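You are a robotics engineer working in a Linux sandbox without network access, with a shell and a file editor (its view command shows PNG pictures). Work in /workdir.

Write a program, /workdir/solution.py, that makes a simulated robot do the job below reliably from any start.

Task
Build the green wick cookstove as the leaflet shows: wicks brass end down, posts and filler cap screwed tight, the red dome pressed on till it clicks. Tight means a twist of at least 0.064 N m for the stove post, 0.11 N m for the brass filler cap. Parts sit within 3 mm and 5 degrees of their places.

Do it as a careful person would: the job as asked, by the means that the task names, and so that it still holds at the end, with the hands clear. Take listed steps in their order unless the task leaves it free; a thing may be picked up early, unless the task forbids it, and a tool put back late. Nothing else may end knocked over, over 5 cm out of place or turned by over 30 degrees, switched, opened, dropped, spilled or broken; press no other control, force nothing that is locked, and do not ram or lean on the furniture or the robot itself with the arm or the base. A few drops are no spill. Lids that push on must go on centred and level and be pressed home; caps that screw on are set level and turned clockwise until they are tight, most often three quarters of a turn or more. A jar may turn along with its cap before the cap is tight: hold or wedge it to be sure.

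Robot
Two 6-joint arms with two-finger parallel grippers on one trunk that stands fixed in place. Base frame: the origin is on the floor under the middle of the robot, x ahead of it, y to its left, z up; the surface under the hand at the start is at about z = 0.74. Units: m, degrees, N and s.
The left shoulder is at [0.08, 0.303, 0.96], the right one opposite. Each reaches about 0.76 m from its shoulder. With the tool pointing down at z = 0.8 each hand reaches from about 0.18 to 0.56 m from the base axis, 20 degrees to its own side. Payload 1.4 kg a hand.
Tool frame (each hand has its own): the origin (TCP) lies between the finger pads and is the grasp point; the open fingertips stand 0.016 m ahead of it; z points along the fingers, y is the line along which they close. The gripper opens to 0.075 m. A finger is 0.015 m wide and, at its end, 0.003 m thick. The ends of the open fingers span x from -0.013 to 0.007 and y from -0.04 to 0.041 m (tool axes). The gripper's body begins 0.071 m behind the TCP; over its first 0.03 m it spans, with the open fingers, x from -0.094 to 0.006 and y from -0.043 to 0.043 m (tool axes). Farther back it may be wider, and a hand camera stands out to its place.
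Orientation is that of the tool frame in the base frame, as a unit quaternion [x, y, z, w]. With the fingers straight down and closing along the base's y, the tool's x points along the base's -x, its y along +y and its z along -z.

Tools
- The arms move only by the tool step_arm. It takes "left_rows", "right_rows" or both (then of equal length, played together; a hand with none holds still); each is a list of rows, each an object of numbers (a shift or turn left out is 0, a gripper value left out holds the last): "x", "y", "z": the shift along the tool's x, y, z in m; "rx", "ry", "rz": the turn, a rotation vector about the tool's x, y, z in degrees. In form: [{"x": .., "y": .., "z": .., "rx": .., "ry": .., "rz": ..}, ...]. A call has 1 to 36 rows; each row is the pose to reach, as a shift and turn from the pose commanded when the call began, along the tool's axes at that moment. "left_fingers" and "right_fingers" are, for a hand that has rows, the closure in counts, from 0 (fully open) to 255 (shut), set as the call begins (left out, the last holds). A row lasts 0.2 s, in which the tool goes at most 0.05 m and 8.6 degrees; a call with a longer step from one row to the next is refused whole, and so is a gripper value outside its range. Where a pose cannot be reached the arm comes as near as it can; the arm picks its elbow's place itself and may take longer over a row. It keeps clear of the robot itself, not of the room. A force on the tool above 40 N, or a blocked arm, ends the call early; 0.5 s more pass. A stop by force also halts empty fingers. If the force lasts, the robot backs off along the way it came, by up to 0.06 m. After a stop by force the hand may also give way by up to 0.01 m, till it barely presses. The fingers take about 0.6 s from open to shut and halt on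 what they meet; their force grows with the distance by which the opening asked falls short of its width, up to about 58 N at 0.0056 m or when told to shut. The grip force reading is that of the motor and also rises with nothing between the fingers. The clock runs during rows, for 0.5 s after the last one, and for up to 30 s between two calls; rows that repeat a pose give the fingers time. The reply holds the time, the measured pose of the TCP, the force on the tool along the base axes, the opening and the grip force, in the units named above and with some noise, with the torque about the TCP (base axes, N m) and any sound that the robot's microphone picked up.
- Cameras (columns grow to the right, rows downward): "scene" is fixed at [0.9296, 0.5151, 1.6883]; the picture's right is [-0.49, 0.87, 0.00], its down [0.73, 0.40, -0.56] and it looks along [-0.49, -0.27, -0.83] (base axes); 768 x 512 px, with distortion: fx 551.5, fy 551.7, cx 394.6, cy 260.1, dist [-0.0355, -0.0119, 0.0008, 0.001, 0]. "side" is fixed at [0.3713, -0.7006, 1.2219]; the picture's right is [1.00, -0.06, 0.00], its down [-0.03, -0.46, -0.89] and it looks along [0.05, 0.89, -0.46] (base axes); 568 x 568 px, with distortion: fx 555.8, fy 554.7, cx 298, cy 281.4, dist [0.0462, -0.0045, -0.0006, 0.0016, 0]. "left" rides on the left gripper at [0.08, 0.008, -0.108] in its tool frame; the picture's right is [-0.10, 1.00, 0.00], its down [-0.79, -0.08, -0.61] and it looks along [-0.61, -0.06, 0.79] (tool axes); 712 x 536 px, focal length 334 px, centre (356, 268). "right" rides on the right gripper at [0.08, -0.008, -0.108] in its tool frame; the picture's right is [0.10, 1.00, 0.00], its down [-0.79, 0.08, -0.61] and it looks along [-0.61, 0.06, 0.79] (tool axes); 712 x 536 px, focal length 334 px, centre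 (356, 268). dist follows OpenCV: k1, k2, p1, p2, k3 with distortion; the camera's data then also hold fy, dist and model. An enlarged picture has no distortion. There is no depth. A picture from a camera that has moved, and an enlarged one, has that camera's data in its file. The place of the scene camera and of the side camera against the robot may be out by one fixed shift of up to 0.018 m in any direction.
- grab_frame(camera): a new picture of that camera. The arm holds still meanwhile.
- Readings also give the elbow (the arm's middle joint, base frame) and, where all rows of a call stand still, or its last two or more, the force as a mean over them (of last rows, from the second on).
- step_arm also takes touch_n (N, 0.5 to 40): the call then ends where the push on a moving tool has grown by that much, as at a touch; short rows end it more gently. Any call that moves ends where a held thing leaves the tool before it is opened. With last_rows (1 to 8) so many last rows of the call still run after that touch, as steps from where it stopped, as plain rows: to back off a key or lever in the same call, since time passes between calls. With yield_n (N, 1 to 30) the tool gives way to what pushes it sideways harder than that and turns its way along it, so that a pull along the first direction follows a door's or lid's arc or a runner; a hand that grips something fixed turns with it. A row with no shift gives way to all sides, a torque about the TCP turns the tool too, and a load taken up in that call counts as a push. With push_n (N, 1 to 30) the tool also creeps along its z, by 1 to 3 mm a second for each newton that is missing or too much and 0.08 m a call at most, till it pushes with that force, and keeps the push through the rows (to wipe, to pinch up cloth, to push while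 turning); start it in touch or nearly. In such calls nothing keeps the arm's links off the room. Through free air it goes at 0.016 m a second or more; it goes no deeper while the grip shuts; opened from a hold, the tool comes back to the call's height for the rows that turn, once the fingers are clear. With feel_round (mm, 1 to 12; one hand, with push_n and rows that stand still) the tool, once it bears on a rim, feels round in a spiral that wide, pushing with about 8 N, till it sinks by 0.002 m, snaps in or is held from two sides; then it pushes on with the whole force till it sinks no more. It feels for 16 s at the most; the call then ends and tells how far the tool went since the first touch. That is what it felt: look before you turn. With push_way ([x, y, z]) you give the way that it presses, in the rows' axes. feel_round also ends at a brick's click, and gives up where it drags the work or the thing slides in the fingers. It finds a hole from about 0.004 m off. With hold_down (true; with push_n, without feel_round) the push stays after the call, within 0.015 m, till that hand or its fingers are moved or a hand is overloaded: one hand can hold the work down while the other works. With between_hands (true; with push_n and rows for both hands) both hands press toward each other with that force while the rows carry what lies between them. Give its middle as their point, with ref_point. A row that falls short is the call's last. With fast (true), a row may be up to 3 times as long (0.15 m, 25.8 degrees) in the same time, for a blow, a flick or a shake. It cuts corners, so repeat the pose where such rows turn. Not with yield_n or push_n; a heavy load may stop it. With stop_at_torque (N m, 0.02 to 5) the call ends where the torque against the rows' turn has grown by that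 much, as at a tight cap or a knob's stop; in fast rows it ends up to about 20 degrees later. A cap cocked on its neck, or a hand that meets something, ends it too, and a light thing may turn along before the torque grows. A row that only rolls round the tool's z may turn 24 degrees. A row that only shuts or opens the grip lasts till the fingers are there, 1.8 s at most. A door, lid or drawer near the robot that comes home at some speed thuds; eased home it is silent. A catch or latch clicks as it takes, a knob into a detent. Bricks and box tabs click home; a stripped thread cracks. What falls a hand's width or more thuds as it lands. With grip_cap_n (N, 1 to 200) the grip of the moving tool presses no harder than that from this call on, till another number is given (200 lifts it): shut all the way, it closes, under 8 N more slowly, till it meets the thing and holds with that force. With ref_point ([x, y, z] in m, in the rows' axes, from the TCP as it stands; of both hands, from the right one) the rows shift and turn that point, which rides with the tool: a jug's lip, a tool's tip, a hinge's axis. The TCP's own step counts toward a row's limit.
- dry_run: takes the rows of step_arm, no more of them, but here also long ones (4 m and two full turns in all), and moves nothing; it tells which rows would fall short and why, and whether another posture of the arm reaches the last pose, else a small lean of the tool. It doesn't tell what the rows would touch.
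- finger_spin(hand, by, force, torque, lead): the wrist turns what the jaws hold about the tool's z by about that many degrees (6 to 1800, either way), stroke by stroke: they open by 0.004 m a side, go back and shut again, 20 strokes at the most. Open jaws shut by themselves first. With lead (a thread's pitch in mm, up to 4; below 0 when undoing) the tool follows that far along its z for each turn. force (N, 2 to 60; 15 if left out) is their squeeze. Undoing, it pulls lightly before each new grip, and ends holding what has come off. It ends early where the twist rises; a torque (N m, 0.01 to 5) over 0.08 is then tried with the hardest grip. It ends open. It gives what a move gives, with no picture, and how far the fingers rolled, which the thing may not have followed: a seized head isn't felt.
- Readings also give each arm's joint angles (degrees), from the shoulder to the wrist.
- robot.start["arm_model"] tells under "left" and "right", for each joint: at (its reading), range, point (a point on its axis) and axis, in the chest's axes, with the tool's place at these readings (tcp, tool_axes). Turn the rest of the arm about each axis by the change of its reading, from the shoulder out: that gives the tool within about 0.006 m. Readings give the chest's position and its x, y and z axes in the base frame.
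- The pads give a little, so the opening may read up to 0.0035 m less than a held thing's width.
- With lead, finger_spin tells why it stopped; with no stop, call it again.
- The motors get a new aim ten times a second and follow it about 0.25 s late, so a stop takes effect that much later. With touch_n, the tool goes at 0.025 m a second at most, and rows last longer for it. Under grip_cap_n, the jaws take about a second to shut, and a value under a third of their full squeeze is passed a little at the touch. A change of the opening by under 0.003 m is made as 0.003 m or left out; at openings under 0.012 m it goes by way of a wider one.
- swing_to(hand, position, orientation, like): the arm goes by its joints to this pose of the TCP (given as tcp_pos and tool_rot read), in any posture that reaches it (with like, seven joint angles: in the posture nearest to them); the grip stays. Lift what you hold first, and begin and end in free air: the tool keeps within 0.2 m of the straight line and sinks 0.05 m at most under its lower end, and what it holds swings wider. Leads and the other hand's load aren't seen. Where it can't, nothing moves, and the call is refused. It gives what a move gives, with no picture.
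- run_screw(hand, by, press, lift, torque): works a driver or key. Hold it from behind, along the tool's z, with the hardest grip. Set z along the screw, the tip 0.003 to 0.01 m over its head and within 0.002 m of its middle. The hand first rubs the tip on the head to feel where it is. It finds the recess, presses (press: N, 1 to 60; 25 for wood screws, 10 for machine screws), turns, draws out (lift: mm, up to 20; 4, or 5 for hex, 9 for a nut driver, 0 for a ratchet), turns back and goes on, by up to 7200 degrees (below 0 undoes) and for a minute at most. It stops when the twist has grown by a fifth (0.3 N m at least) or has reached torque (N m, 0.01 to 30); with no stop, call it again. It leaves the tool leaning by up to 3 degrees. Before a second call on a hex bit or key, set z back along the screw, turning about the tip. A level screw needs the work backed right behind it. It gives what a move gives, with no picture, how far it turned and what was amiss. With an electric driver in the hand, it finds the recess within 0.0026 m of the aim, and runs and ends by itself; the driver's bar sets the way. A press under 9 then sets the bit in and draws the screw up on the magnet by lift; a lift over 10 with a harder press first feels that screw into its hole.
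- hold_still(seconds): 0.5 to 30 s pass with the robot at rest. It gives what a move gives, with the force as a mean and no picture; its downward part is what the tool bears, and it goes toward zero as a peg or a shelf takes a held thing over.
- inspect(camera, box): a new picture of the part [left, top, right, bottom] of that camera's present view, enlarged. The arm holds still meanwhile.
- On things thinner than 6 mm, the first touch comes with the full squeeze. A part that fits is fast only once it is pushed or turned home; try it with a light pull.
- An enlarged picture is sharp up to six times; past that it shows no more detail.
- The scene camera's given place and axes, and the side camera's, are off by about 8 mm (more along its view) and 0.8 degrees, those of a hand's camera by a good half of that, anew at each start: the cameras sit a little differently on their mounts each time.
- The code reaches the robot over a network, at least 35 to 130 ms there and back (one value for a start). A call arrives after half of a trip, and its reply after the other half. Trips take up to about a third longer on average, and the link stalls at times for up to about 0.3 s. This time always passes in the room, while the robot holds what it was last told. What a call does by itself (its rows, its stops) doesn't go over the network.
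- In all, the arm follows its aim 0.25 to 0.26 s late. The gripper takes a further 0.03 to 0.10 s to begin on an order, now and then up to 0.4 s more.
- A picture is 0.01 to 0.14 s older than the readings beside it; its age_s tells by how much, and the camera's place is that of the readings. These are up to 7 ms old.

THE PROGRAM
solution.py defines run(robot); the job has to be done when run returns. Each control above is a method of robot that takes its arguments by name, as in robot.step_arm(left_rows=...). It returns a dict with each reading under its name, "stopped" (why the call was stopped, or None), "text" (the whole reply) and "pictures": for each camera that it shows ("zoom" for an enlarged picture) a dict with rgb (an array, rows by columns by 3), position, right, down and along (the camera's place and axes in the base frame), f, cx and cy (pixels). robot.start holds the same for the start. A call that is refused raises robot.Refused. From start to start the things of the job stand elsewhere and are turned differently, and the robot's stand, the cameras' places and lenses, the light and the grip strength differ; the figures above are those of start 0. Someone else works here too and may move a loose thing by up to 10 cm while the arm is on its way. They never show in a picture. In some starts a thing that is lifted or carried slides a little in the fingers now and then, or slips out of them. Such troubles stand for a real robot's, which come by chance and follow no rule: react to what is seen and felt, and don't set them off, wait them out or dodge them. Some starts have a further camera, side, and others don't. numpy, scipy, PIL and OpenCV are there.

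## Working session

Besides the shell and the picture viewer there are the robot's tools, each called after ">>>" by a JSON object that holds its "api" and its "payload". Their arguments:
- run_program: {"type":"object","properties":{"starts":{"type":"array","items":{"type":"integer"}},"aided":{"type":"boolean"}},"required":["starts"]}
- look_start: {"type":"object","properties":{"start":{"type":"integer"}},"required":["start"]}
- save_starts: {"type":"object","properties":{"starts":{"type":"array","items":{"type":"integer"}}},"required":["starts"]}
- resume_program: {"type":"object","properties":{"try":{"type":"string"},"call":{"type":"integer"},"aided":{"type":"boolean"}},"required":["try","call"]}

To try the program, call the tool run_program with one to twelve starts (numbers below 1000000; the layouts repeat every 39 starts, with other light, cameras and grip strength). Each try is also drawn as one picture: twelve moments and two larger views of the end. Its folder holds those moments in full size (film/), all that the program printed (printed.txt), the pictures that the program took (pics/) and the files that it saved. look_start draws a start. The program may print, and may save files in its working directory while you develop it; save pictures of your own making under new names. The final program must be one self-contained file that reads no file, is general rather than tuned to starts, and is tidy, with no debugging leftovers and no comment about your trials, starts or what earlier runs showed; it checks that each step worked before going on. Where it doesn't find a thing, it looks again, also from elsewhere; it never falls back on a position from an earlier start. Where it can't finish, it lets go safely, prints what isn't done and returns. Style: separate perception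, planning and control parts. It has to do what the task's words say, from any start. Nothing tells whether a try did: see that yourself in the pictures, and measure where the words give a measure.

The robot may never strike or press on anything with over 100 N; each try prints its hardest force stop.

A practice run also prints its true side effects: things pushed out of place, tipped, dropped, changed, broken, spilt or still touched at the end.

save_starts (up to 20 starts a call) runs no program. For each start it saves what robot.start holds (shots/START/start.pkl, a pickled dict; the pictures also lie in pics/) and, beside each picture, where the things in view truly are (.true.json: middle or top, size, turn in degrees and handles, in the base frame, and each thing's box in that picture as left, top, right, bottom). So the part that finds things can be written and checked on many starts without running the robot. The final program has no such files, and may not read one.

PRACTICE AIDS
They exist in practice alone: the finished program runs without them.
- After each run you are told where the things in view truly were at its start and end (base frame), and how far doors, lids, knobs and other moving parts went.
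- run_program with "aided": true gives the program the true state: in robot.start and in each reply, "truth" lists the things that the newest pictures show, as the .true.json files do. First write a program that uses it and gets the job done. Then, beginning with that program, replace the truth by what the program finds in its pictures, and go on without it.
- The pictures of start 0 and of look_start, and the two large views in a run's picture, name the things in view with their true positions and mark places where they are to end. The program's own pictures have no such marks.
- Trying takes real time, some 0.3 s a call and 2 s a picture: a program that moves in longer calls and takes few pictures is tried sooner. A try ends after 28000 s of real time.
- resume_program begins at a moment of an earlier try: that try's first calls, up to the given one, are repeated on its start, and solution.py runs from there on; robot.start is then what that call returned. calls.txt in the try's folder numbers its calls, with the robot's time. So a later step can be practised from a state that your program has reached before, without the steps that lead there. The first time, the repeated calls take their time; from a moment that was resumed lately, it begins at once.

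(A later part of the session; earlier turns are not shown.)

```bash
cd /workdir && cat src/parts.py src/vision.py src/belief.py
```

```text
from shapes import *
from functools import cached_property, lru_cache

TABLE = 0.74
TUBES = [polar(36.76, 22.5 + 45 * k) for k in range(8)]
STUDS = [polar(87.9, a) for a in (-30, 90, 210)]
FINS = (30, 150, 270)
PEG, NECK, KNOB = polar(92.5, 30), polar(92.5, -90), polar(126, 135)
WICK_HOLES = [(36.0 * x, 40.0 * y) for y in (-0.5, 0.5) for x in (-1.5, -0.5, 0.5, 1.5)]
POST_HOLES = [(46.0 * x, 0.0) for x in (-1, 0, 1)]


def bulk(radius, low, high, at=(0, 0), bore=-1e3, half=(0, 0), turn=0.0):
    """An upright room-taker in mm: a rounded box, a rod or a tube."""
    return np.r_[np.array([at[0], at[1], half[0], half[1], bore, radius, low, high]) * MM, np.radians(turn)]


class Model:
    """How a thing looks and what room it takes. Its origin is the middle of its foot."""

    def __init__(self, name, body, bulks, details=()):
        self.name, self.body, self.details, self.bulks = name, body, list(details), np.array(bulks)
        self.solids = self.body + self.details
        self.height = self.bulks[:, 7].max()
        self.radius = np.max(np.hypot(*self.bulks[:, :2].T) + np.hypot(*self.bulks[:, 2:4].T) + self.bulks[:, 5])
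        self.middle = UP * self.height / 2


def tank_model():
    body = [Lathe([(0, 0, 0), (112.1, 0, -0.3), (114.1, 6.8, -0.5), (114.1, 9.4, -0.5), (112.2, 9.5, 0), (112.2, 47.6, -1),
                   (108.6, 54.7, -1), (99.4, 56.3, -1), (0, 56.3, 0)], GREEN),
            Lathe([(0, 91.4, 0), (64, 91.4, 1), (64, 100.9, 1), (60.7, 100.9, 1), (60.7, 95, 0.5), (25.8, 95, 0.3),
                   (25.8, 98.7, 0.3), (21.8, 104, 1), (0, 104, 0)]),
            Lathe([(0, 56, 0), (42, 56, 0), (42, 91.4, 0), (0, 91.4, 0)], sides=0)]
    details = [Lathe([(0, 55.3, 0), (5.85, 55.3, 1), (5.85, 63.3, -1), (4.85, 64.3, -1), (0, 64.3, 0)], WHITE, PEG),
               Lathe([(0, 55.3, 0), (10.2, 55.3, 0.5), (10.2, 66.5, -1), (9.5, 67.2, -1), (0, 67.2, 0)], BRASS, NECK),
               Spot(8.2, 67.2, (-1, 0, 1), NECK),
               Hull([rot_z(135) @ [r, *(polar(13.4, a) + (0, 74.6))] for r in (121, 130.8) for a in range(0, 360, 30)], DARK, 0.7)]
    for at in TUBES:
        details += [Lathe([(0, 95, 0), (5.96, 95, 0.7), (5.96, 100.9, 1), (0, 100.9, 0)], BRASS, at), Spot(3.9, 100.9, DARK, at)]
    details += [Lathe([(0, 55.3, 0), (2.45, 55.3, 1), (2.45, 66, -1), (1.45, 67, -1), (0, 67, 0)], WHITE, at) for at in STUDS]
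    bulks = [bulk(113, 0, 56), bulk(43, 56, 95), bulk(64, 91, 101), bulk(24, 95, 104), bulk(6, 56, 64.5, PEG), bulk(10.2, 56, 67.2, NECK),
             bulk(3, 71, 78, polar(85, 135), half=(40, 0), turn=135), bulk(5, 61, 88, KNOB, half=(0, 9), turn=135)]
    return Model('tank', body, bulks + [bulk(2.5, 56, 67, at) for at in STUDS], details)


def block_model(name, width, height, holes, bore):
    return Model(name, [box((-75, 75), (-width / 2, width / 2), (0, height), crease=1.0)] + [Spot(bore, height, ANY, at, 0.5) for at in holes],
                 [bulk(0, 0, height, half=(75, width / 2))])


def tube_model(name, radius, height, step=ANY):
    bore = radius - 0.5
    return Model(name, [Lathe([(bore, 0, 1), (radius, 0, 1), (radius, height, 1), (bore, height, 1), (bore, 0, 1)], step)],
                 [bulk(radius + 0.4, 0, height, bore=bore - 0.4)])


def ring_model():
    body = [Lathe([(67.9, 0, 0.5), (105, 0, 0.5), (105, 2.7, 1), (67.9, 2.7, 1), (67.9, 0, 0.5)], DARK)]
    fin = [(71, 2.7), (102.5, 2.7), (102.5, 19.5), (98.4, 24.3), (40.3, 24.3), (40.3, 12.2)]
    details = [Lathe([(4.6, 0, 0), (8, 0, 0), (8, 2.7, 0), (4.6, 2.7, -1), (4.6, 0, 0)], DARK, at, 0, False) for at in STUDS]
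    details += [Hull([rot_z(a) @ [r, y, z] for r, z in fin for y in (-2.3, 2.3)], DARK) for a in FINS]
    return Model('pot ring', body, [bulk(105, 0, 2.7, bore=68)] + [bulk(2.3, 3, 24.3, polar(71.4, a), half=(29, 0), turn=a) for a in FINS], details)


TANK = tank_model()
RING = ring_model()
WICK_BLOCK = block_model('wick block', 84, 35.8, WICK_HOLES, 4.45)
POST_BLOCK = block_model('post block', 62, 35, POST_HOLES, 7.8)
WICK = Model('wick', [Lathe([(0, 0, 0), (2.6, 0, -1), (3.66, 2, -1), (3.66, 39.7, 0.5), (0, 39.7, 0)], BRASS),
                      Lathe([(0, 39.7, 0), (3.9, 39.7, 0), (3.9, 67.7, -1), (3.07, 70, 1), (0, 70, 0)], WHITE)], [bulk(4, 0, 70)])
POST = Model('post', [Lathe([(0, 0, 0), (7, 0, 1), (7, 142, 1), (0, 142, 0)], DARK),
                      Lathe([(0, 142, 0), (3.5, 142, 0.5), (3.5, 151.5, -1), (1.5, 156, 1), (0, 156, 0)])], [bulk(7, 0, 142), bulk(3.5, 142, 156)])
INNER = tube_model('inner sleeve', 28.7, 65)
OUTER = tube_model('outer sleeve', 46.2, 80)
SHIELD = tube_model('heat shield', 59.4, 95, GREEN)
SPREADER = Model('flame spreader', [Lathe([(0, 8, 0), (31, 8, 1), (31, 10.5, 1), (7, 10.5, 0.4), (7, 26, 0.7), (5, 28, 0.7), (0, 28, 0)])],
                 [bulk(31, 0, 10.5), bulk(7, 10.5, 28)])
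CAP = Model('filler cap', [Lathe([(0, 0, 0), (14.1, 0, 1), (14.1, 14.2, -1), (13.3, 15.6, -1), (0, 15.6, 0)], BRASS)], [bulk(14.1, 0, 15.6)])
DOME = Model('red dome', [Lathe([(0, 0, 0), (10.5, 0, 1), (10.5, 16, 0.7), (6, 21.1, 0.7), (0, 21.1, 0)], RED)], [bulk(10.5, 0, 21.1)])
STOCK = {WICK_BLOCK: (WICK, WICK_HOLES), POST_BLOCK: (POST, POST_HOLES)}
HOLE_FLOOR = 8.0


def stock_solids(model):
    """The parts that stand in a full block."""
    part, holes = STOCK.get(model, (None, ()))
    return [solid.shifted((*at, HOLE_FLOOR)) for at in holes for solid in part.solids]


@lru_cache(maxsize=None)
def hand_solids(width):
    """Generous bodies of the gripper's parts, in the tool's axes, for an opening in whole mm."""
    solids = [box((-94, 6), (-50, 50), (-101, -66))]
    if width < 17:
        solids.append(box((-80, 8), (-width / 2 - 1, width / 2 + 1), (-66, -8)))
    knee = [(8, -1, -13), (8, 8, -13), (-28, -1, -13), (-28, 5, -13)]
    for corners in ([(8, -1, 18), (8, 3, 18), (-7, -1, 18), (-7, 3, 18)], [(8, -1, -66), (8, 34, -66), (-80, -1, -66), (-80, 20, -66)]):
        solids += [Hull([(x, side * (y + width / 2), z) for x, y, z in corners + knee]) for side in (1, -1)]
    return solids


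def finger_outlines(width):
    lines = [([(7, 1.38, 15), (7, 6.56, -13.3), (7, 15.6, -35)], (0, 1, 0)),
             ([(6, 0, 16), (-5.25, 0, 16), (-15.3, 0, 6), (-35.7, 0, -25)], (0, -1, 0)),
             ([(7, 0.2, 13.2), (7, 2, 13.2)], (0, 0, 1))]
    return [Wire([(x, side * (y + width / MM / 2), z) for x, y, z in corners], np.multiply(out, (1, side, 1)), DARK)
            for corners, out in lines for side in (1, -1)]
from shapes import *
import cv2
from scipy.linalg import block_diag

GOOD_FIT, FAIR_FIT = 0.5, 0.35


class Picture:
    """A picture without distortion, and the camera's place as the robot gave it."""

    def __init__(self, data):
        rgb = np.asarray(data['rgb'])
        self.f, self.centre = data['f'], np.array([data['cx'], data['cy']], float)
        if 'dist' in data:
            k = np.array([[self.f, 0, data['cx'] - 0.5], [0, data.get('fy', self.f), data['cy'] - 0.5], [0, 0, 1]])
            square = k.copy()
            square[1, 1] = self.f
            rgb = cv2.undistort(rgb, k, np.array(data['dist'], float), None, square)
        self.rgb = rgb
        self.size = np.array(rgb.shape[1::-1])
        self.smooth = cv2.GaussianBlur(rgb.astype(np.float32), (0, 0), 0.6)
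        u, _, v = np.linalg.svd(np.array([data['right'], data['down'], data['along']]).T)
        self.given = pose(data['position'], u @ v)

    def pixels(self, points):
        """Where points, given in the camera's axes, show."""
        return points[..., :2] / np.maximum(points[..., 2:], 1e-3) * self.f + self.centre

    def rays(self, pixels):
        xy = (np.asarray(pixels, float) - self.centre) / self.f
        return np.concatenate([xy, np.ones(xy.shape[:-1] + (1,))], axis=-1)

    def inside(self, pixels, margin=3):
        return np.all((pixels > margin) & (pixels < self.size - margin), axis=-1)

    def sample(self, pixels, image=None):
        image = self.smooth if image is None else image
        flat = (pixels - 0.5).astype(np.float32).reshape(-1, 2)
        padded = np.concatenate([flat, np.zeros((-len(flat) % 512 + 512, 2), np.float32)]).reshape(-1, 512, 2)
        values = cv2.remap(image, padded, None, cv2.INTER_LINEAR, borderMode=cv2.BORDER_REPLICATE)
        return values.reshape((-1,) + image.shape[2:])[:len(flat)].reshape(pixels.shape[:-1] + image.shape[2:])

    def normals(self, edges):
        """The edges' normals in the picture, pointing out of the thing."""
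        at = self.pixels(edges.point)
        along, out = (self.pixels(edges.point + 1e-4 * v) - at for v in (edges.along, edges.out))
        normal = along[:, ::-1] * [1, -1] / (np.linalg.norm(along, axis=1)[:, None] + 1e-12)
        return normal * np.where(np.sum(normal * out, axis=1) < 0, -1, 1)[:, None]

    def contrast(self, edges, reach):
        """How strongly the picture steps at each whole pixel along each edge's normal. Steps count for more in the dark."""
        at, normal = self.pixels(edges.point), self.normals(edges)
        spots = at[:, None] + np.arange(-reach - 2, reach + 3)[None, :, None] * normal[:, None]
        along = (normal[:, ::-1] * [1, -1])[:, None]
        colour = sum(self.sample(spots + k * along) for k in (-1.2, 0, 1.2)) / 3
        inward = (colour[:, :-2] - colour[:, 2:]) / 2 * np.sqrt(np.maximum(1, 90 / (colour[:, 1:-1].mean(axis=2, keepdims=True) + 15)))
        grey = inward.mean(axis=2, keepdims=True)
        size = np.sqrt(np.sum(grey ** 2 + 4 * (inward - grey) ** 2, axis=2) / 3)
        wrong_way = np.sum(inward * edges.step[:, None], axis=2) < 0
        return np.where(wrong_way, 4 * size / (size + 12), size) * self.inside(spots[:, 1:-1], 2)


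def visible_edges(picture, solids, t, others=(), gap=6.0):
    """The edges of a thing at pose t (camera's axes) that nothing hides, in the camera's axes."""
    eye = inv(t)[:3, 3]
    edges = Edges.join(e for s in solids for e in s.edges(eye, gap * np.linalg.norm(eye) / picture.f)).moved(t)
    edges = edges[(edges.point[:, 2] > 0.02) & picture.inside(picture.pixels(edges.point))]
    return edges[~hidden_by([(solids, t)] + list(others), np.zeros(3), edges.point)]


def nudge(t, step):
    """The pose shifted and turned along its own axes."""
    return t @ pose(step[:3], rot(step[3:]))


def offset(a, b):
    """The step that nudges pose a to pose b."""
    d = inv(a) @ b
    return np.r_[d[:3, 3], rotvec(d[:3, :3])]


def spread(shift, turn):
    """Covariance of a pose from standard deviations in mm and degrees."""
    return np.diag(np.r_[np.broadcast_to(shift, 3) * MM, np.radians(np.broadcast_to(turn, 3))] ** 2)


def carry(t):
    """Matrix that turns a step of the frame t into the same step of the frame that t is given in."""
    r, (x, y, z) = t[:3, :3], t[:3, 3]
    return np.block([[r, np.array([[0, -z, y], [z, 0, -x], [-y, x, 0]]) @ r], [np.zeros((3, 3)), r]])


def edge_rates(picture, edges, normal, t):
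    """How many pixels each edge point moves along its normal for each unit of a step of the pose t."""
    p = edges.point
    push = np.c_[normal, -np.sum(normal * p[:, :2], axis=1) / p[:, 2]] * (picture.f / p[:, 2:])
    return np.c_[push @ t[:3, :3], np.cross(p - t[:3, 3], push) @ t[:3, :3]]


def edge_candidates(picture, edges, reach, count=4):
    """The offsets of the strongest steps along each normal, and how much each is to be believed."""
    c = picture.contrast(edges, reach)
    before, mid, after = c[:, :-2], c[:, 1:-1], c[:, 2:]
    peak = np.where((mid >= before) & (mid > after) & (mid > 1.5), mid, 0)
    best = np.argsort(-peak, axis=1)[:, :count]
    place = np.arange(-reach, reach + 1) + 0.5 * (before - after) / np.minimum(before - 2 * mid + after, -1e-6)
    strength = np.take_along_axis(peak, best, 1)
    return np.where(strength > 0, np.take_along_axis(place, best, 1), 0), strength ** 2 / (strength ** 2 + 5.0 ** 2)


class Fit:
    """A thing's pose in the camera's axes, what the picture alone tells of it, and how well the edges agree (0 to 1)."""

    def __init__(self, t, information=np.zeros((6, 6)), pull=np.zeros(6), score=0.0, count=0):
        self.pose, self.information, self.pull, self.score, self.count = t, information, pull, score, count
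        self.good = score > GOOD_FIT


def refine(picture, solids, start, covariance, others=(), blur=(4.0, 2.5, 1.5, 1.0, 0.7), prior=None):
    """Pulls a model's edges onto the picture's, trusting ever nearer edges only. The outline may show a little too wide,
    and more so at the top than at the foot or the other way round."""
    t, prior = start, start if prior is None else prior
    facet = 0.15 * MM * picture.f / np.linalg.norm(start[:3, 3])
    belief = block_diag(np.linalg.inv(covariance), (0.2 + facet / 3) ** -2, 0.25 ** -2)
    for width in np.hypot(blur, 0.6 * facet):
        edges = visible_edges(picture, solids, t, others)
        if len(edges) < 8:
            return Fit(start)
        place, trust = edge_candidates(picture, edges, int(np.ceil(2.5 * width)) + 1)
        height = edges.point @ t[:3, 2]
        rates = np.c_[edge_rates(picture, edges, picture.normals(edges), t), np.ones(len(edges)), (height - height.mean()) / (height.std() + 0.01)]
        share = edges.weight / (0.8 * width) ** 2 * min(1.0, 120.0 / len(edges))
        step, away = np.zeros(8), np.r_[offset(prior, t), 0, 0]
        for _ in range(6):
            miss = place - (rates @ step)[:, None]
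            near = trust * np.exp(-0.5 * (miss / width) ** 2)
            weight = near / (near.sum(axis=1, keepdims=True) + 0.15) * share[:, None]
            normal = rates.T @ (rates * weight.sum(axis=1)[:, None])
            step = np.linalg.solve(normal + belief, rates.T @ np.sum(weight * place, axis=1) - belief @ away)
        t = nudge(t, step[:6])
    score = np.average((trust * np.exp(-0.5 * miss ** 2 / (1.2 ** 2 + facet ** 2))).max(axis=1), weights=edges.weight)
    information = normal[:6, :6] - normal[:6, 6:] @ np.linalg.solve((normal + belief)[6:, 6:], normal[6:, :6])
    return Fit(t, information, (belief @ (away + step))[:6], score, len(edges))


def step_size(picture, spots, normal, step, stride, image=None):
    """How clearly (0 to 1) the picture steps across these spots."""
    inward = picture.sample(spots - stride * normal, image) - picture.sample(spots + stride * normal, image)
    grey = inward.mean(axis=-1, keepdims=True)
    size = np.sqrt(np.sum(grey ** 2 + 4 * (inward - grey) ** 2, axis=-1) / 3)
    size *= np.where(np.sum(inward * step, axis=-1) < 0, 0.2, 1.0) * picture.inside(spots)
    return size / (size + 15)


def slide(picture, edges, t, reach, keep=2):
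    """The poses, swung about the camera by up to reach pixels, at which the model's edges lie best on the picture's."""
    edges = edges[::len(edges) // 250 + 1]
    stride = max(1.5, reach / 24)
    grid = np.arange(-reach, reach + 0.1, stride)
    shifts = np.stack(np.meshgrid(grid, grid), axis=-1)
    at = picture.pixels(edges.point)
    soft = cv2.GaussianBlur(picture.smooth, (0, 0), 0.7 * stride)
    total = (step_size(picture, at + shifts[:, :, None], picture.normals(edges), edges.step, stride, soft) @ edges.weight).astype(np.float32)
    peaks = np.argwhere(total == cv2.dilate(total, np.ones((5, 5))))
    peaks = peaks[np.argsort(-total[tuple(peaks.T)])[:keep]]
    middle = at.mean(axis=0)
    return [pose(axes=rot(np.cross(unit(picture.rays(middle)), unit(picture.rays(middle + shifts[tuple(p)]))))) @ t for p in peaks]


def match(picture, solids, t, covariance, others=()):
    """The best fit of a model that is expected at pose t, give or take the covariance. Right there a fair fit is good enough."""
    edges = visible_edges(picture, solids, t, others)
    if len(edges) < 8:
        return Fit(t)
    rates = edge_rates(picture, edges, picture.normals(edges), t)
    doubt = np.percentile(np.sqrt(np.sum(rates @ covariance * rates, axis=1)), 80)
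    starts = [t] + (slide(picture, edges, t, min(3 * doubt + 3, 140)) if doubt > 1.5 else [])
    widest = np.clip(doubt / 2, 2.5, 9.0)
    blur = np.geomspace(widest, 0.7, int(np.log(widest / 0.7) / 0.42) + 1)
    surprise = lambda fit: offset(t, fit.pose) @ np.linalg.solve(covariance, offset(t, fit.pose))
    best = max((refine(picture, solids, start, 2 * covariance, others, blur, t) for start in starts), key=lambda fit: fit.score - 0.004 * surprise(fit))
    best.good |= best.score > FAIR_FIT and surprise(best) < 9
    return best


def best_turns(picture, details, t, turns, others=()):
    """The turns of a thing about its axis, best first, by how well its details lie on the picture's edges."""
    def clarity(turn):
        edges = visible_edges(picture, details, t @ pose(axes=rot_z(turn)), others, gap=3.0)
        return np.sum(edges.weight * (step_size(picture, picture.pixels(edges.point), picture.normals(edges), edges.step, 1.8) - 0.3))
    return sorted(turns, key=clarity, reverse=True)
from vision import *
from scipy.linalg import block_diag


class Frame:
    """A pose that rides on a parent frame, or stands in the base frame."""

    def __init__(self, local, parent=None):
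        self.local, self.parent, self.slot = local, parent, None

    @property
    def pose(self):
        return self.local if self.parent is None else self.parent.pose @ self.local

    def twists(self, size):
        """How the frame moves in the base frame with each of the unknowns."""
        twists = np.zeros((6, size)) if self.parent is None else self.parent.twists(size)
        twists[:, self.slot] += carry(self.pose)
        return twists

    def correct(self, step):
        self.local = nudge(self.local, step)


class Thing(Frame):
    def __init__(self, model, local, parent=None):
        super().__init__(local, parent)
        self.model, self.seat = model, None

    def rides_on(self, other):
        return self is other or isinstance(self.parent, Thing) and self.parent.rides_on(other)


class Tool:
    """An arm's tool frame. The joints read wrong by a lasting error and by one that changes as they turn (degrees)."""
    LASTING = np.array([0.6, 0.6, 0.6, 2.5, 2.5, 2.5])
    PASSING = np.array([0.1, 0.17, 0.2, 0.3, 0.22, 0.22])
    MEMORY = np.array([0.5, 25.0, 30.0, 30.0, 10.0, 10.0])

    def __init__(self, kin, q):
        self.kin, self.q, self.lasting, self.passing, self.slot = kin, q, np.zeros(6), np.zeros(6), None

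    @property
    def error(self):
        return self.lasting + self.passing

    @property
    def pose(self):
        return self.kin.forward(self.q + self.error)

    def twists(self, size):
        points, axes, _ = self.kin.frames(self.q + self.error)
        twists = np.zeros((6, size))
        twists[:, self.slot] = np.tile(np.radians(np.c_[np.cross(points, axes), axes].T), 2)
        return twists

    def correct(self, step):
        self.lasting, self.passing = self.lasting + step[:6], self.passing + step[6:]


class Belief:
    """A Kalman filter over the arms' errors, the cameras' mounts and the poses of all things, standing or held."""

    def __init__(self):
        self.frames, self.covariance = [], np.zeros((0, 0))

    def enrol(self, frame, covariance):
        size = len(self.covariance)
        frame.slot = slice(size, size + len(covariance))
        self.frames.append(frame)
        self.covariance = block_diag(self.covariance, covariance)
        return frame

    def rates(self, frame, against):
        """How the frame's pose against another frame (None: the base) changes with the unknowns, in its own axes."""
        size = len(self.covariance)
        return carry(inv(frame.pose)) @ (frame.twists(size) - (0 if against is None else against.twists(size)))

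    def relative(self, frame, against):
        """The frame's pose in the axes of another, and its covariance."""
        rates = self.rates(frame, against)
        return inv(against.pose) @ frame.pose, rates @ self.covariance @ rates.T

    def sight(self, camera, frame, fit, floor):
        """Takes in a picture's fit, trusting it no further than the covariance floor."""
        temper = np.linalg.inv(np.eye(6) + fit.information @ floor)
        information, pull = temper @ fit.information, temper @ fit.pull
        total = np.zeros(len(self.covariance))
        for _ in range(3):
            rates = self.rates(frame, camera)
            miss = offset(fit.pose, inv(camera.pose) @ frame.pose) - rates @ total
            gain = self.covariance @ rates.T @ np.linalg.inv(np.eye(6) + information @ rates @ self.covariance @ rates.T)
            step = gain @ (pull - information @ miss) - total
            total += step
            for f in self.frames:
                f.correct(step[f.slot])
        self.covariance -= gain @ information @ rates @ self.covariance
        self.covariance = (self.covariance + self.covariance.T) / 2

    def moved(self, tool, q):
        """The arm's joints have turned to these readings."""
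        kept = np.exp(-np.abs(q - tool.q) / tool.MEMORY)
        slot = slice(tool.slot.start + 6, tool.slot.stop)
        self.covariance[slot] *= kept[:, None]
        self.covariance[:, slot] *= kept
        self.covariance[slot, slot] += np.diag(tool.PASSING ** 2 * (1 - kept ** 2))
        tool.q, tool.passing = q, tool.passing * kept

    def loosen(self, frame, covariance):
        """The frame may have moved by that much."""
        self.covariance[frame.slot, frame.slot] += covariance

    def attach(self, frame, parent):
        """The frame stays where it is and rides on that parent from now on."""
        rates = self.rates(frame, parent)
        self.covariance[frame.slot] = rates @ self.covariance
        self.covariance[:, frame.slot] = self.covariance @ rates.T
        frame.local, frame.parent = frame.pose if parent is None else inv(parent.pose) @ frame.pose, parent

    def reset(self, frame, local, parent, covariance):
        """Forgets all that was known of the frame."""
        self.covariance[frame.slot] = 0
        self.covariance[:, frame.slot] = 0
        self.loosen(frame, covariance)
        frame.local, frame.parent = local, parent
```

```bash
cd /workdir && cat src/finding.py src/room.py src/planning.py
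```

```text
from belief import *
from parts import *

CELL = 2 * MM


def ramp(value, low, high):
    return np.clip((value - low) / (high - low), 0, 1)


def circle(radius, count=48):
    """Points round a circle (mm), each with the direction of its normal (degrees)."""
    return [(*polar(radius, a), a) for a in np.arange(count) * 360 / count]


def rectangle(length, width):
    return ([(x, side * width / 2, 90) for x in np.linspace(-0.45, 0.45, 14) * length for side in (-1, 1)]
            + [(side * length / 2, y, 0) for y in np.linspace(-0.4, 0.4, 8) * width for side in (-1, 1)])


# Colours go by brightness, redness and blueness against the table's, all as logarithms.
COLOURS = {'green': lambda l, r, b: ramp(-r, 0.2, 0.4),
           'red': lambda l, r, b: ramp(r, 0.35, 0.6) * ramp(b, -0.1, 0.05),
           'brass': lambda l, r, b: ramp(-b, 0.1, 0.4) * ramp(r, -0.25, -0.1),
           'wood': lambda l, r, b: ramp(r, 0.07, 0.17) * ramp(-b, -0.1, 0.0),
           'black': lambda l, r, b: ramp(b - l, 0.3, 0.8) * ramp(r, -0.4, -0.25),
           'steel': lambda l, r, b: ramp(b, 0.03, 0.15) * ramp(r, -0.35, -0.22) * ramp(l, -0.8, -0.5),
           'dull': lambda l, r, b: ramp(-l, 0.0, 0.35) * ramp(r, -0.3, -0.15) * ramp(-b, -0.25, -0.15),
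           'table': lambda l, r, b: ramp(-np.hypot(r, b), -0.16, -0.08) * ramp(-abs(l), -0.7, -0.4)}


class Mark:
    """What gives a thing away from above: a level outline at some height (mm), its colour inside and the table round it."""

    def __init__(self, height, outline, colour, inside, around, turns=(0,)):
        self.height, self.colour, self.turns = height * MM, colour, turns
        self.outline, self.inside, self.around = (np.array(points, float) for points in (outline, inside, around))


MARKS = {TANK: Mark(52, circle(111), 'green', circle(100), circle(135)),
         SHIELD: Mark(95, circle(59.4), 'green', circle(55), circle(72)),
         OUTER: Mark(80, circle(46.2), 'dull', circle(41), circle(58)),
         INNER: Mark(65, circle(28.7), 'dull', circle(24), circle(40)),
         SPREADER: Mark(9.5, circle(31), 'steel', circle(23), circle(40)),
         CAP: Mark(13, circle(14.1, 24), 'brass', circle(10, 12), circle(26, 24)),
         DOME: Mark(13, circle(10.5, 24), 'red', circle(5, 8), circle(24, 24)),
         RING: Mark(3, circle(105) + circle(68, 32), 'black', circle(75) + circle(97), circle(118) + circle(40)),
         WICK_BLOCK: Mark(35.8, rectangle(150, 84), 'wood', rectangle(134, 68), rectangle(180, 114), range(0, 180, 4)),
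         POST_BLOCK: Mark(35, rectangle(150, 62), 'wood', rectangle(134, 46), rectangle(180, 92), range(0, 180, 4))}


class View:
    """A picture with the camera's pose in the base frame and the bodies, in the camera's axes, that ride in front of it."""

    def __init__(self, picture, camera, screens=(), frame=None):
        self.picture, self.camera, self.screens, self.frame = picture, camera, list(screens), frame
        self.mask = np.ones(picture.rgb.shape[:2], np.float32)
        for solids, t in self.screens:
            for corners in (apply(t, s.corners) for s in solids):
                cv2.fillConvexPoly(self.mask, cv2.convexHull(np.clip(picture.pixels(corners), -3e4, 3e4).astype(np.int32)), 0.0)

    def look_down(self, xs, ys, height):
        """The picture laid onto a level plane, and where it shows that plane."""
        x, y = np.meshgrid(xs, ys)
        points = apply(inv(self.camera), np.stack([x, y, np.full_like(x, TABLE + height)], axis=-1))
        pixels = self.picture.pixels(points)
        seen = self.picture.inside(pixels) * (points[..., 2] > 0.03) * self.picture.sample(pixels, self.mask)
        return self.picture.sample(pixels), seen.astype(np.float32)

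    @cached_property
    def table_colour(self):
        image, seen = self.look_down(np.arange(0.3, 0.85, 0.005), np.arange(-0.45, 0.7, 0.005), 0)
        logs = np.log(image[seen > 0.5] + 8)
        hue = np.c_[logs[:, 0] - logs[:, 1], logs[:, 2] - logs[:, 1]]
        weight = (hue[:, 0] > -0.05) * (hue[:, 0] < 0.35) * (hue[:, 1] < -0.12) * ramp(logs[:, 1], 4.0, 4.5) + 1e-6
        middle = np.array([0.12, -0.3])
        for width in (0.15, 0.08, 0.05, 0.04):
            near = weight * np.exp(-0.5 * np.sum((hue - middle) ** 2, axis=1) / width ** 2) + 1e-12
            middle = near @ hue / near.sum()
        return near @ logs / near.sum()

    def colour(self, name, rgb):
        logs = np.log(rgb + 8) - self.table_colour
        return COLOURS[name](logs.mean(axis=-1), logs[..., 0] - logs[..., 1], logs[..., 2] - logs[..., 1]).astype(np.float32)


def propose(view, mark, low, high, keep=5):
    """The likeliest places (likeness, pose) of a thing standing on the table between the corners low and high."""
    pad = int(np.abs(mark.around[:, :2]).max() * 1.45 * MM / CELL)
    xs, ys = (np.arange(a - pad * CELL, b + pad * CELL, CELL) for a, b in zip(low, high))
    image, seen = view.look_down(xs, ys, mark.height)
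    logs = np.log(image + 12)
    slope_x, slope_y = (cv2.Sobel(logs, cv2.CV_32F, *order, scale=1 / 8) for order in ((1, 0), (0, 1)))
    steps = []
    for a in np.radians(np.arange(0, 180, 15)):
        across, along = (np.linalg.norm(u * slope_x + v * slope_y, axis=2) for u, v in ((np.cos(a), np.sin(a)), (-np.sin(a), np.cos(a))))
        size = np.maximum(across - along, 0).astype(np.float32)
        steps.append(cv2.dilate(size / (size + 0.06) * seen, np.ones((3, 3))) + 0.25 * (1 - seen))
    inside, around = (view.colour(name, image) * seen + 0.3 * (1 - seen) for name in (mark.colour, 'table'))

    def gather(points, turn, layer):
        cells = np.round(points[:, :2] @ rot_z(turn)[:2, :2].T * MM / CELL).astype(int) + pad
        return sum(layer(normal + turn)[j:j + len(ys) - 2 * pad, i:i + len(xs) - 2 * pad] for (i, j), normal in zip(cells, points[:, 2])) / len(points)

    best, best_turn = 0, 0
    for turn in mark.turns:
        likeness = (gather(mark.outline, turn, lambda a: steps[round(a / 15) % 12]) * (0.15 + gather(mark.inside, turn, lambda a: inside))
                    * (0.15 + np.minimum(gather(mark.around, turn, lambda a: around), 0.55)))
        best, best_turn = np.maximum(best, likeness), np.where(likeness > best, turn, best_turn)
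    peaks = np.argwhere(best == cv2.dilate(best, np.ones((13, 13))))
    peaks = peaks[np.argsort(-best[tuple(peaks.T)])[:keep]]
    return [(best[j, i], pose([xs[i + pad], ys[j + pad], TABLE], rot_z(best_turn[j, i]))) for j, i in peaks]
from finding import *
import itertools


def balls_along(corners, radius, gap):
    """Balls (x, y, z, radius) along a chain of corners, all in mm."""
    corners = np.array(corners, float)
    points = [np.linspace(a, b, int(np.linalg.norm(b - a) / gap) + 2) for a, b in zip(corners, corners[1:])]
    return np.c_[np.concatenate(points), np.full(sum(map(len, points)), radius)] * MM


@lru_cache(maxsize=None)
def finger_balls(width):
    """Balls that outline the fingers, in the tool's axes, for an opening in whole mm."""
    chains = [([(7, 0, -13), (7, 0, 16), (-5, 0, 16), (-15, 0, 6), (-28, 0, -13)], 3), ([(7, 6.5, -13), (7, 2, 16), (-5, 2, 16), (-28, 4, -13)], 3),
              ([(7, 0, -13), (7, 0, -66)], 7), ([(7, 6.5, -13), (7, 16, -35), (7, 34, -66)], 7),
              ([(-28, 2, -13), (-36, 2, -25), (-80, 5, -66)], 7), ([(-10, 6, -13), (-20, 13, -35), (-45, 28, -66)], 7)]
    one = np.concatenate([balls_along(corners, 0, gap) for corners, gap in chains]) + [0, width * MM / 2, 0, 0]
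    return np.r_[one, one * [1, -1, 1, 1]]


def body_balls():
    """Balls that outline the gripper's rail, motor and camera, in the tool's axes."""
    chains = [balls_along([(-2, -62, z), (-2, 62, z), (-86, 45, z), (-86, -45, z), (-2, -62, z)], 9, 12) for z in (-74, -93)]
    chains += [balls_along([(-44, 0, -95), (-44, 0, -170)], 34, 20), balls_along([(-10, 0, -128), (80, 0, -128)], 12, 14)]
    return np.concatenate(chains + [balls_along([(90, -8, -121), (90, 8, -121)], 24, 20)])


BODY_BALLS = body_balls()
TRUNK = [bulk(0, 820, 895, (35, 0), half=(125, 425)), bulk(45, 895, 1800, (-40, 0))] + [bulk(62, 895, 1020, (60, y)) for y in (-300, 300)]


def carry_balls(t, balls):
    return np.c_[apply(t, balls[:, :3]), balls[:, 3]]


@lru_cache(maxsize=None)
def skin(model):
    """Balls that outline a thing, in its own axes."""
    rings = []
    for x, y, half_x, half_y, _, radius, low, high, turn in model.bulks:
        count = 4 * int(radius / 0.0064 + 1)
        around = np.array([polar(1, a) for a in (np.arange(count) + 0.5) * 360 / count])
        outline = (around * radius + np.sign(around) * (half_x, half_y)) @ rot([0, 0, turn])[:2, :2].T + (x, y)
        rings += [np.c_[outline, np.full(len(outline), z), np.zeros(len(outline))] for z in np.linspace(low, high, int((high - low) / 0.02) + 2)]
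    return np.concatenate(rings)


def outline(thing):
    return apply(thing.pose, skin(thing.model)[:, :3])


def arm_balls(kin, t, width):
    """Balls that outline the hand, the wrist and the forearm when the tool is at t."""
    elbow, pitch, yaw = kin.frames(kin.inverse(t)[0])[0][2:5]
    links = np.r_[np.linspace(elbow, pitch, 7), np.linspace(pitch, yaw, 3)]
    return np.r_[carry_balls(t, np.r_[finger_balls(int(np.ceil(width / MM))), BODY_BALLS]), np.c_[links, np.full(len(links), 0.045)]]


def bulks_at(model, t):
    """The room that a thing takes when it stands upright at pose t."""
    bulks = model.bulks.copy()
    bulks[:, :2] = apply(t, np.c_[bulks[:, :2], np.zeros(len(bulks))])[:, :2]
    bulks[:, 6:8] += t[2, 3]
    bulks[:, 8] += np.radians(bearing(t[:3, 0]))
    return bulks


def gaps(bulks, balls):
    """The distance from each ball to the nearest of the bulks."""
    x, y, half_x, half_y, bore, radius, floor, top, turn = bulks.T[:, :, None]
    dx, dy, c, s = balls[:, 0] - x, balls[:, 1] - y, np.cos(turn), np.sin(turn)
    out = np.hypot(np.maximum(np.abs(c * dx + s * dy) - half_x, 0), np.maximum(np.abs(c * dy - s * dx) - half_y, 0))
    side, over = np.maximum(out - radius, bore - out), np.maximum(floor - balls[:, 2], balls[:, 2] - top)
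    distance = np.hypot(np.maximum(side, 0), np.maximum(over, 0)) + np.minimum(np.maximum(side, over), 0)
    return distance.min(axis=0, initial=1.0) - balls[:, 3]


class Room:
    """The table and whatever stands on it."""
    FAR = 0.05

    def __init__(self, many):
        self.bulks = np.concatenate([np.zeros((0, 9))] + list(many))
        self.extent = np.hypot(self.bulks[:, 2], self.bulks[:, 3]) + self.bulks[:, 5]

    def plus(self, *many):
        return Room([self.bulks, *many])

    def clearance(self, balls, table=True):
        low, high = (balls[:, :3] - balls[:, 3:]).min(axis=0) - self.FAR, (balls[:, :3] + balls[:, 3:]).max(axis=0) + self.FAR
        near = np.all((self.bulks[:, :2] + self.extent[:, None] > low[:2]) & (self.bulks[:, :2] - self.extent[:, None] < high[:2]), axis=1)
        least = min(self.FAR, low[2] + self.FAR - TABLE) if table else self.FAR
        bulks = self.bulks[near & (self.bulks[:, 7] > low[2])]
        return gaps(bulks, balls[balls[:, 2] - balls[:, 3] < bulks[:, 7].max(initial=0) + self.FAR]).min(initial=least)


class Mover:
    """An arm as the planner sees it: its opening and the balls of what it carries, in the tool's axes."""
    CRUISE = 0.125

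    def __init__(self, kin, error, width, load=None):
        self.kin, self.error, self.width, self.load = kin, error, width, load

    def stretch(self, t, margin=3.0):
        """How much more the arm could stretch at this pose (m); below 0 where it cannot take the pose."""
        q, slack = self.kin.inverse(t)
        q, camera = q - self.error, apply(t, CAMERA)
        inside = np.all(q > self.kin.LOW + margin) and np.all(q < self.kin.HIGH - margin) and abs(q[0]) < 100 and q[2] < 150
        clear_of_trunk = np.linalg.norm((camera - self.kin.base)[:2]) > 0.1 + margin / 100 and camera[0] > 0.09 + margin / 50
        return slack if inside and clear_of_trunk else -1.0

    def clearance(self, room, t):
        least = room.clearance(arm_balls(self.kin, t, self.width))
        return least if self.load is None else min(least, room.clearance(carry_balls(t, self.load)))

    def passes(self, room, poses, gap, slack=0.001):
        return all(self.stretch(t) > slack for t in poses) and all(self.clearance(room, t) > gap for t in poses)

    def sweep(self, a, b):
        """Poses from a to b that swing round the shoulder."""
        spoke_a, spoke_b = a[:3, 3] - self.kin.base, b[:3, 3] - self.kin.base
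        about = lambda degrees: pose(self.kin.base) @ pose(axes=rot_z(degrees)) @ pose(-self.kin.base)
        swing = wrap(bearing(spoke_b) - bearing(spoke_a))
        back = about(-swing) @ b
        count = int(max(np.linalg.norm(spoke_b - spoke_a) / 0.02, np.degrees(np.linalg.norm(offset(a, back)[3:])) / 5)) + 1
        return [about(swing * share) @ blend(a, back, share) for share in np.arange(1, count + 1) / count]

    def drawn_in(self, t, height, pull):
        """The pose lifted to that height and drawn toward the shoulder, at least by pull and as far as reach demands."""
        inward = unit((self.kin.base - t[:3, 3]) * [1, 1, 0])
        poses = [pose(inward * d) @ raised(t, max(0.0, height - t[2, 3])) for d in pull + np.arange(0, 0.2, 0.01)]
        t = next((p for p in poses if self.kin.inverse(p)[1] > 0.008), poses[0])
        bent = max(0.0, self.kin.inverse(t)[0][3] - 78) * (self.load is None)
        return t @ pose(axes=rot([0, -np.radians(bent), 0]))

    def column(self, t, height):
        """The highest pose within reach straight above t, up to that height."""
        rises = itertools.takewhile(lambda h: self.stretch(raised(t, h), 1.0) > 0.003, np.arange(0.005, height - t[2, 3], 0.005))
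        return raised(t, max(rises, default=0.0))

    def through(self, stops):
        return [t for a, b in zip(stops, stops[1:]) if not np.allclose(a, b) for t in self.sweep(a, b)] or stops[-1:]

    def detour(self, start, goal, free):
        """Grows trees of random moves from both ends till a free move joins them. Returns the poses on that way, or None."""
        random, trees = np.random.default_rng(0), ([[start]], [[goal]])
        for k in range(900):
            near, far = trees[k % 2], trees[1 - k % 2]
            path = near[random.integers(len(near))]
            shift, (turn, nod) = random.normal([0, 0, 0.015], 0.04), random.normal(0, [14, 0.12])
            t = pose(path[-1][:3, 3] + shift, rot_z(turn) @ path[-1][:3, :3] @ rot([0, nod, 0]))
            if free(self.sweep(path[-1], t)):
                near.append(path + [t])
                other = min(far, key=lambda p: np.linalg.norm((p[-1] - t)[:3, 3]))
                if free(self.sweep(t, other[-1])):
                    rest, stops = (near[-1] + other[::-1])[::-1 if k % 2 else 1][1:], [start]
                    while rest:
                        far = next((i for i in range(len(rest) - 1, 0, -1) if free(self.sweep(stops[-1], rest[i]))), 0)
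                        stops, rest = stops + [rest[far]], rest[far + 1:]
                    return self.through(stops)
        return None

    def route(self, room, start, goal, wander=False):
        """Poses that lead from start to goal clear of everything, or None: up, across and down, or else by any detour."""
        ends = [(t[:3, 3], self.clearance(room, t)) for t in (start, goal)]
        if ends[1][1] <= 0 or self.stretch(goal, 0) <= 0:
            return None

        def free(poses, gap=0.008):
            needed = lambda t: min(gap, *(least - 0.001 + 0.1 * np.linalg.norm(t[:3, 3] - at) for at, least in ends))
            return all(self.stretch(t, 0) > 0 for t in poses) and all(self.clearance(room, t) >= needed(t) for t in poses)

        if wander:
            return self.detour(start, goal, free)
        heights = min(start[2, 3], goal[2, 3]) + np.arange(0, 0.32, 0.03)
        if np.linalg.norm((goal - start)[:2, 3]) > 0.06:
            cruise = TABLE + self.CRUISE + (0 if self.load is None else -np.min(self.load[:, :3] @ goal[2, :3]))
            heights = sorted(heights, key=lambda h: h - cruise if h > cruise else 1 + cruise - h)
        for gap, pull, height in itertools.product((0.015, 0.007), (0.0, 0.06, 0.14), heights):
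            poses = self.through([start, self.column(start, height), self.drawn_in(start, height, pull),
                                  self.drawn_in(goal, height, pull), self.column(goal, height), goal])
            if free(poses, gap):
                return poses
        return None

    def vantages(self, room, point, distance, lean=25, veer=0):
        """Tool poses whose camera shows the point in front of the fingers, those nearest to the wish first."""
        toward = bearing(point - self.kin.base)
        wishes = itertools.product(distance * np.array([1, 1.2, 1.45, 1.8, 2.3]), range(-5, 66, 10), range(-90, 91, 15), (20, 12, 28))
        cost = lambda w: abs(np.log(w[0] / distance)) * 3 + abs(w[1] - lean) / 25 + abs(w[2] - veer) / 35 + abs(w[3] - 20) / 12
        for far, leaning, veering, early in sorted(wishes, key=cost):
            axes = tool_axes(toward + veering, leaning)
            ray = tool_axes(toward + veering, leaning + CAMERA_PITCH - early)[:, 2]
            t = pose(point - far * ray - axes @ CAMERA, axes)
            if self.passes(room, [t], 0.025, 0.006):
                yield t
from room import *
from copy import copy


def turned(t, degrees):
    """The pose turned about its own upright axis."""
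    return t @ pose(axes=rot_z(degrees))


def standing(t):
    """The pose set upright on the table."""
    return pose([t[0, 3], t[1, 3], TABLE], rot_z(bearing(t[:3, 0])))


class Grip:
    """How a part is taken (mm, N). Each spot is a point of the part that comes to lie at the pad's point, and the fingers'
    heading there. The part looks the same after any of the turns."""

    def __init__(self, spots, thickness, opening, force, pad=(0, 0, 0), turns=range(0, 360, 10)):
        self.spots, self.force, self.turns = spots, force, turns
        self.thickness, self.opening, self.pad = thickness * MM, opening * MM, np.array(pad) * MM

    def holds(self, lean):
        """The tool's poses in the part's axes."""
        return [pose(np.array(point) * MM - axes @ self.pad, axes) for *point, heading in self.spots for axes in [tool_axes(heading, lean)]]


TIP, PAD, EDGE, CORNER = (1.5, 0, 10), (0, 0, 6), (5, 0, 6), (5, 0, 14)
GRIPS = {DOME: Grip([(0, 0, 11.5, 0)], 21, 34, 58, TIP),
         CAP: Grip([(0, 0, 11.5, 0)], 28.2, 37, 30, TIP),
         WICK: Grip([(0, 0, 62, 0)], 7.8, 20, 15, PAD),
         INNER: Grip([(0, 0, 57, 0)], 57.4, 70, 20, PAD),
         SPREADER: Grip([(0, 0, 21.5, 0)], 13.8, 28, 25, TIP),
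         OUTER: Grip([(0, side * 46, 75, 0) for side in (1, -1)], 2.5, 14, 58, EDGE),
         POST: Grip([(0, 0, height, 0) for height in (100, 125)], 14, 26, 50),
         SHIELD: Grip([(0, side * 59.2, 90, 0) for side in (1, -1)], 2.5, 14, 58, EDGE),
         RING: Grip([(*polar(54, FINS[0]), 15, FINS[0] + way) for way in (0, 180)], 4.6, 22, 58, TIP, (0, 120, 240))}
# The spots by which heavy or far things are towed over the table.
HITCHES = {TANK: [Grip([(*at, 60.8, heading) for heading in range(0, 360, 15)], thickness, thickness + 14, 58, CORNER)
                  for at, thickness in [(NECK, 20.4), (PEG, 11.7)] + [(stud, 4.9) for stud in STUDS]],
           RING: [Grip([(*polar(94, fin), 15, fin + way)], 4.6, 26, 58, CORNER) for fin in FINS for way in (0, 156, 168, 180, 192, 204)]}


class Seat:
    """A place for a part's foot, on a thing or on the table. Counted from there (mm), the part comes to rest at the height rest,
    meets the seat's mouth at the height depth and is free to go sideways at the height rise. It has that much play."""

    def __init__(self, parent, local, rest=0.0, depth=0.0, rise=30.0, play=2.0):
        self.parent, self.local = parent, local
        self.rest, self.depth, self.rise, self.play = np.array([rest, depth, rise, play]) * MM

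    @property
    def pose(self):
        return self.local if self.parent is None else self.parent.pose @ self.local

    def shifted(self, by):
        """The same seat that far aside (mm)."""
        other = copy(self)
        other.local = self.local @ pose(np.r_[by, 0] * MM)
        return other

    def turn(self, t):
        """How far a part at pose t is turned against the seat."""
        return bearing((inv(self.pose) @ t)[:3, 0])

    def miss(self, t):
        """How far a part at pose t is off the axis and above the seat (m), and how much it tilts (degrees)."""
        d = inv(self.pose) @ t
        return np.hypot(*d[:2, 3]), d[2, 3], np.degrees(np.arccos(min(1.0, d[2, 2])))


# For each part in the leaflet's order: its places on the tank, their height, and rest, depth, rise and play of its seats.
ASSEMBLY = {DOME: ([PEG], 55.3, (3.0, 9, 26, 0.3)),
            CAP: ([NECK], 55.5, (4.0, 11.7, 30, 0.3)),
            WICK: (TUBES, 55, (0, 46, 66, 0.3)),
            INNER: ([(0, 0)], 95, (0, 30, 48, 1.5)),
            SPREADER: ([(0, 0)], 152, (0, 8, 26, 1.5)),
            OUTER: ([(0, 0)], 95, (0, 30, 98, 1.5)),
            POST: (STUDS, 55.3, (2.6, 11.7, 31, 0.3)),
            SHIELD: ([(0, 0)], 95, (0, 6, 128, 1.0)),
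            RING: ([(0, 0)], 197.3, (0, 14, 32, 1.0))}
# For the parts that are screwed on: the twist that counts as tight (N m) and about how far they turn till then (degrees).
THREADS = {CAP: (0.11, 750), POST: (0.064, 1100)}


def seats_on(tank, model):
    places, height, measures = ASSEMBLY[model]
    return [Seat(tank, pose(np.r_[at, height] * MM), *measures) for at in places]


class Reach:
    """Judges where one arm can hold things, among what stands in the room. Costs are infinite for what cannot be done."""
    BEST_LEAN = 17

    def __init__(self, kin, error, room):
        self.kin, self.error, self.room = kin, error, room

    def strain(self, t, rise):
        """The cost of the arm's posture at t and that much above it."""
        mover = Mover(self.kin, self.error, 0)
        slack = min(mover.stretch(t), mover.stretch(raised(t, rise)))
        if slack < 0.003:
            return np.inf
        q = self.kin.inverse(t)[0]
        return (0.012 / slack) ** 2 / 4 + (q[5] / 55) ** 2 + (q[4] / 40) ** 2

    def crowding(self, t, rise, opening):
        """The cost of what stands near the hand at t and on its way up from there, and of what blocks its camera's view."""
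        mover = Mover(self.kin, self.error, opening)
        if mover.clearance(self.room, t) < 0.5 * MM:
            return np.inf
        least = min(mover.clearance(self.room, raised(t, h)) for h in np.arange(0.005, rise + 0.02, 0.02))
        sightline = np.c_[np.linspace(apply(t, CAMERA) + 0.015 * UP, t[:3, 3], 12)[:-3], np.zeros(9)]
        return np.inf if least < 1.5 * MM else (4 * MM / least) ** 2 + 1.5 * (self.room.clearance(sightline) < 0.004)

    def best(self, poses, rise, opening):
        """The least cost among the poses, and that pose."""
        best = np.inf, None
        for strain, t in sorted(((self.strain(t, rise), t) for t in poses), key=lambda option: option[0]):
            if strain >= best[0]:
                break
            best = min(best, (strain + self.crowding(t, rise, opening), t), key=lambda option: option[0])
        return best

    def at(self, part, hold, grip, rise):
        """The least cost of having that hold on a part at that pose, and the tool's pose."""
        return self.best([turned(part, turn) @ hold for turn in grip.turns], rise, grip.opening)

    def carry(self, grip, stations):
        """The cheapest hold that serves at all stations (a part's pose and the rise from it): the cost and the tool's poses."""
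        best = np.inf, None
        for lean in sorted(range(0, 80, 4), key=lambda lean: abs(lean - self.BEST_LEAN)):
            for hold in grip.holds(lean):
                cost, poses = ((lean - self.BEST_LEAN) / 18) ** 2, []
                for part, rise in stations:
                    more, t = self.at(part, hold, grip, rise) if cost < best[0] else (np.inf, None)
                    cost, poses = cost + more, poses + [t]
                best = min(best, (cost, poses), key=lambda option: option[0])
        return best

    def grasps(self, part, grip):
        """The holds that can be had on a thing as it stands, each with its cost."""
        options = [(((lean - self.BEST_LEAN) / 18) ** 2 + self.strain(part @ hold, 0.03), hold) for lean in range(11, 72, 4) for hold in grip.holds(lean)]
        return [(cost, hold) for strain, hold in options if strain < np.inf
                for cost in [strain + self.crowding(part @ hold, 0.03, grip.opening) / 4] if cost < np.inf]

    def stroke(self, part, hold, opening, most=120):
        """The widest turn about a standing part's axis that the hold allows: the turns at its start and at its clockwise end."""
        turns = np.arange(-120, 121, 5) + wrap(bearing(part[:3, 3] - self.kin.base) + 90 - bearing((part @ hold)[:3, 1]))
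        free = [self.strain(t, 0.005) < 5 and self.crowding(t, 0, opening) < 2 for turn in turns for t in [turned(part, turn) @ hold]]
        runs = [list(run) for ok, run in itertools.groupby(range(len(turns)), free.__getitem__) if ok]
        run = turns[max(runs, key=len)] if runs else turns[:1]
        spare = max(0, run[-1] - run[0] - most) / 2
        return run[-1] - spare, run[0] + spare

    def twist(self, part, grip):
        """The best hold for screwing a standing part: its cost, the hold, and the turns at the start and the end of a stroke."""
        options = [(1.8 * lean + end - start, hold, start, end) for lean in range(14, 56, 5) for hold in grip.holds(lean)
                   for start, end in [self.stroke(part, hold, grip.opening)]]
        return min(options, key=lambda option: option[0] + 1e3 * (option[2] - option[3] < 20))
```

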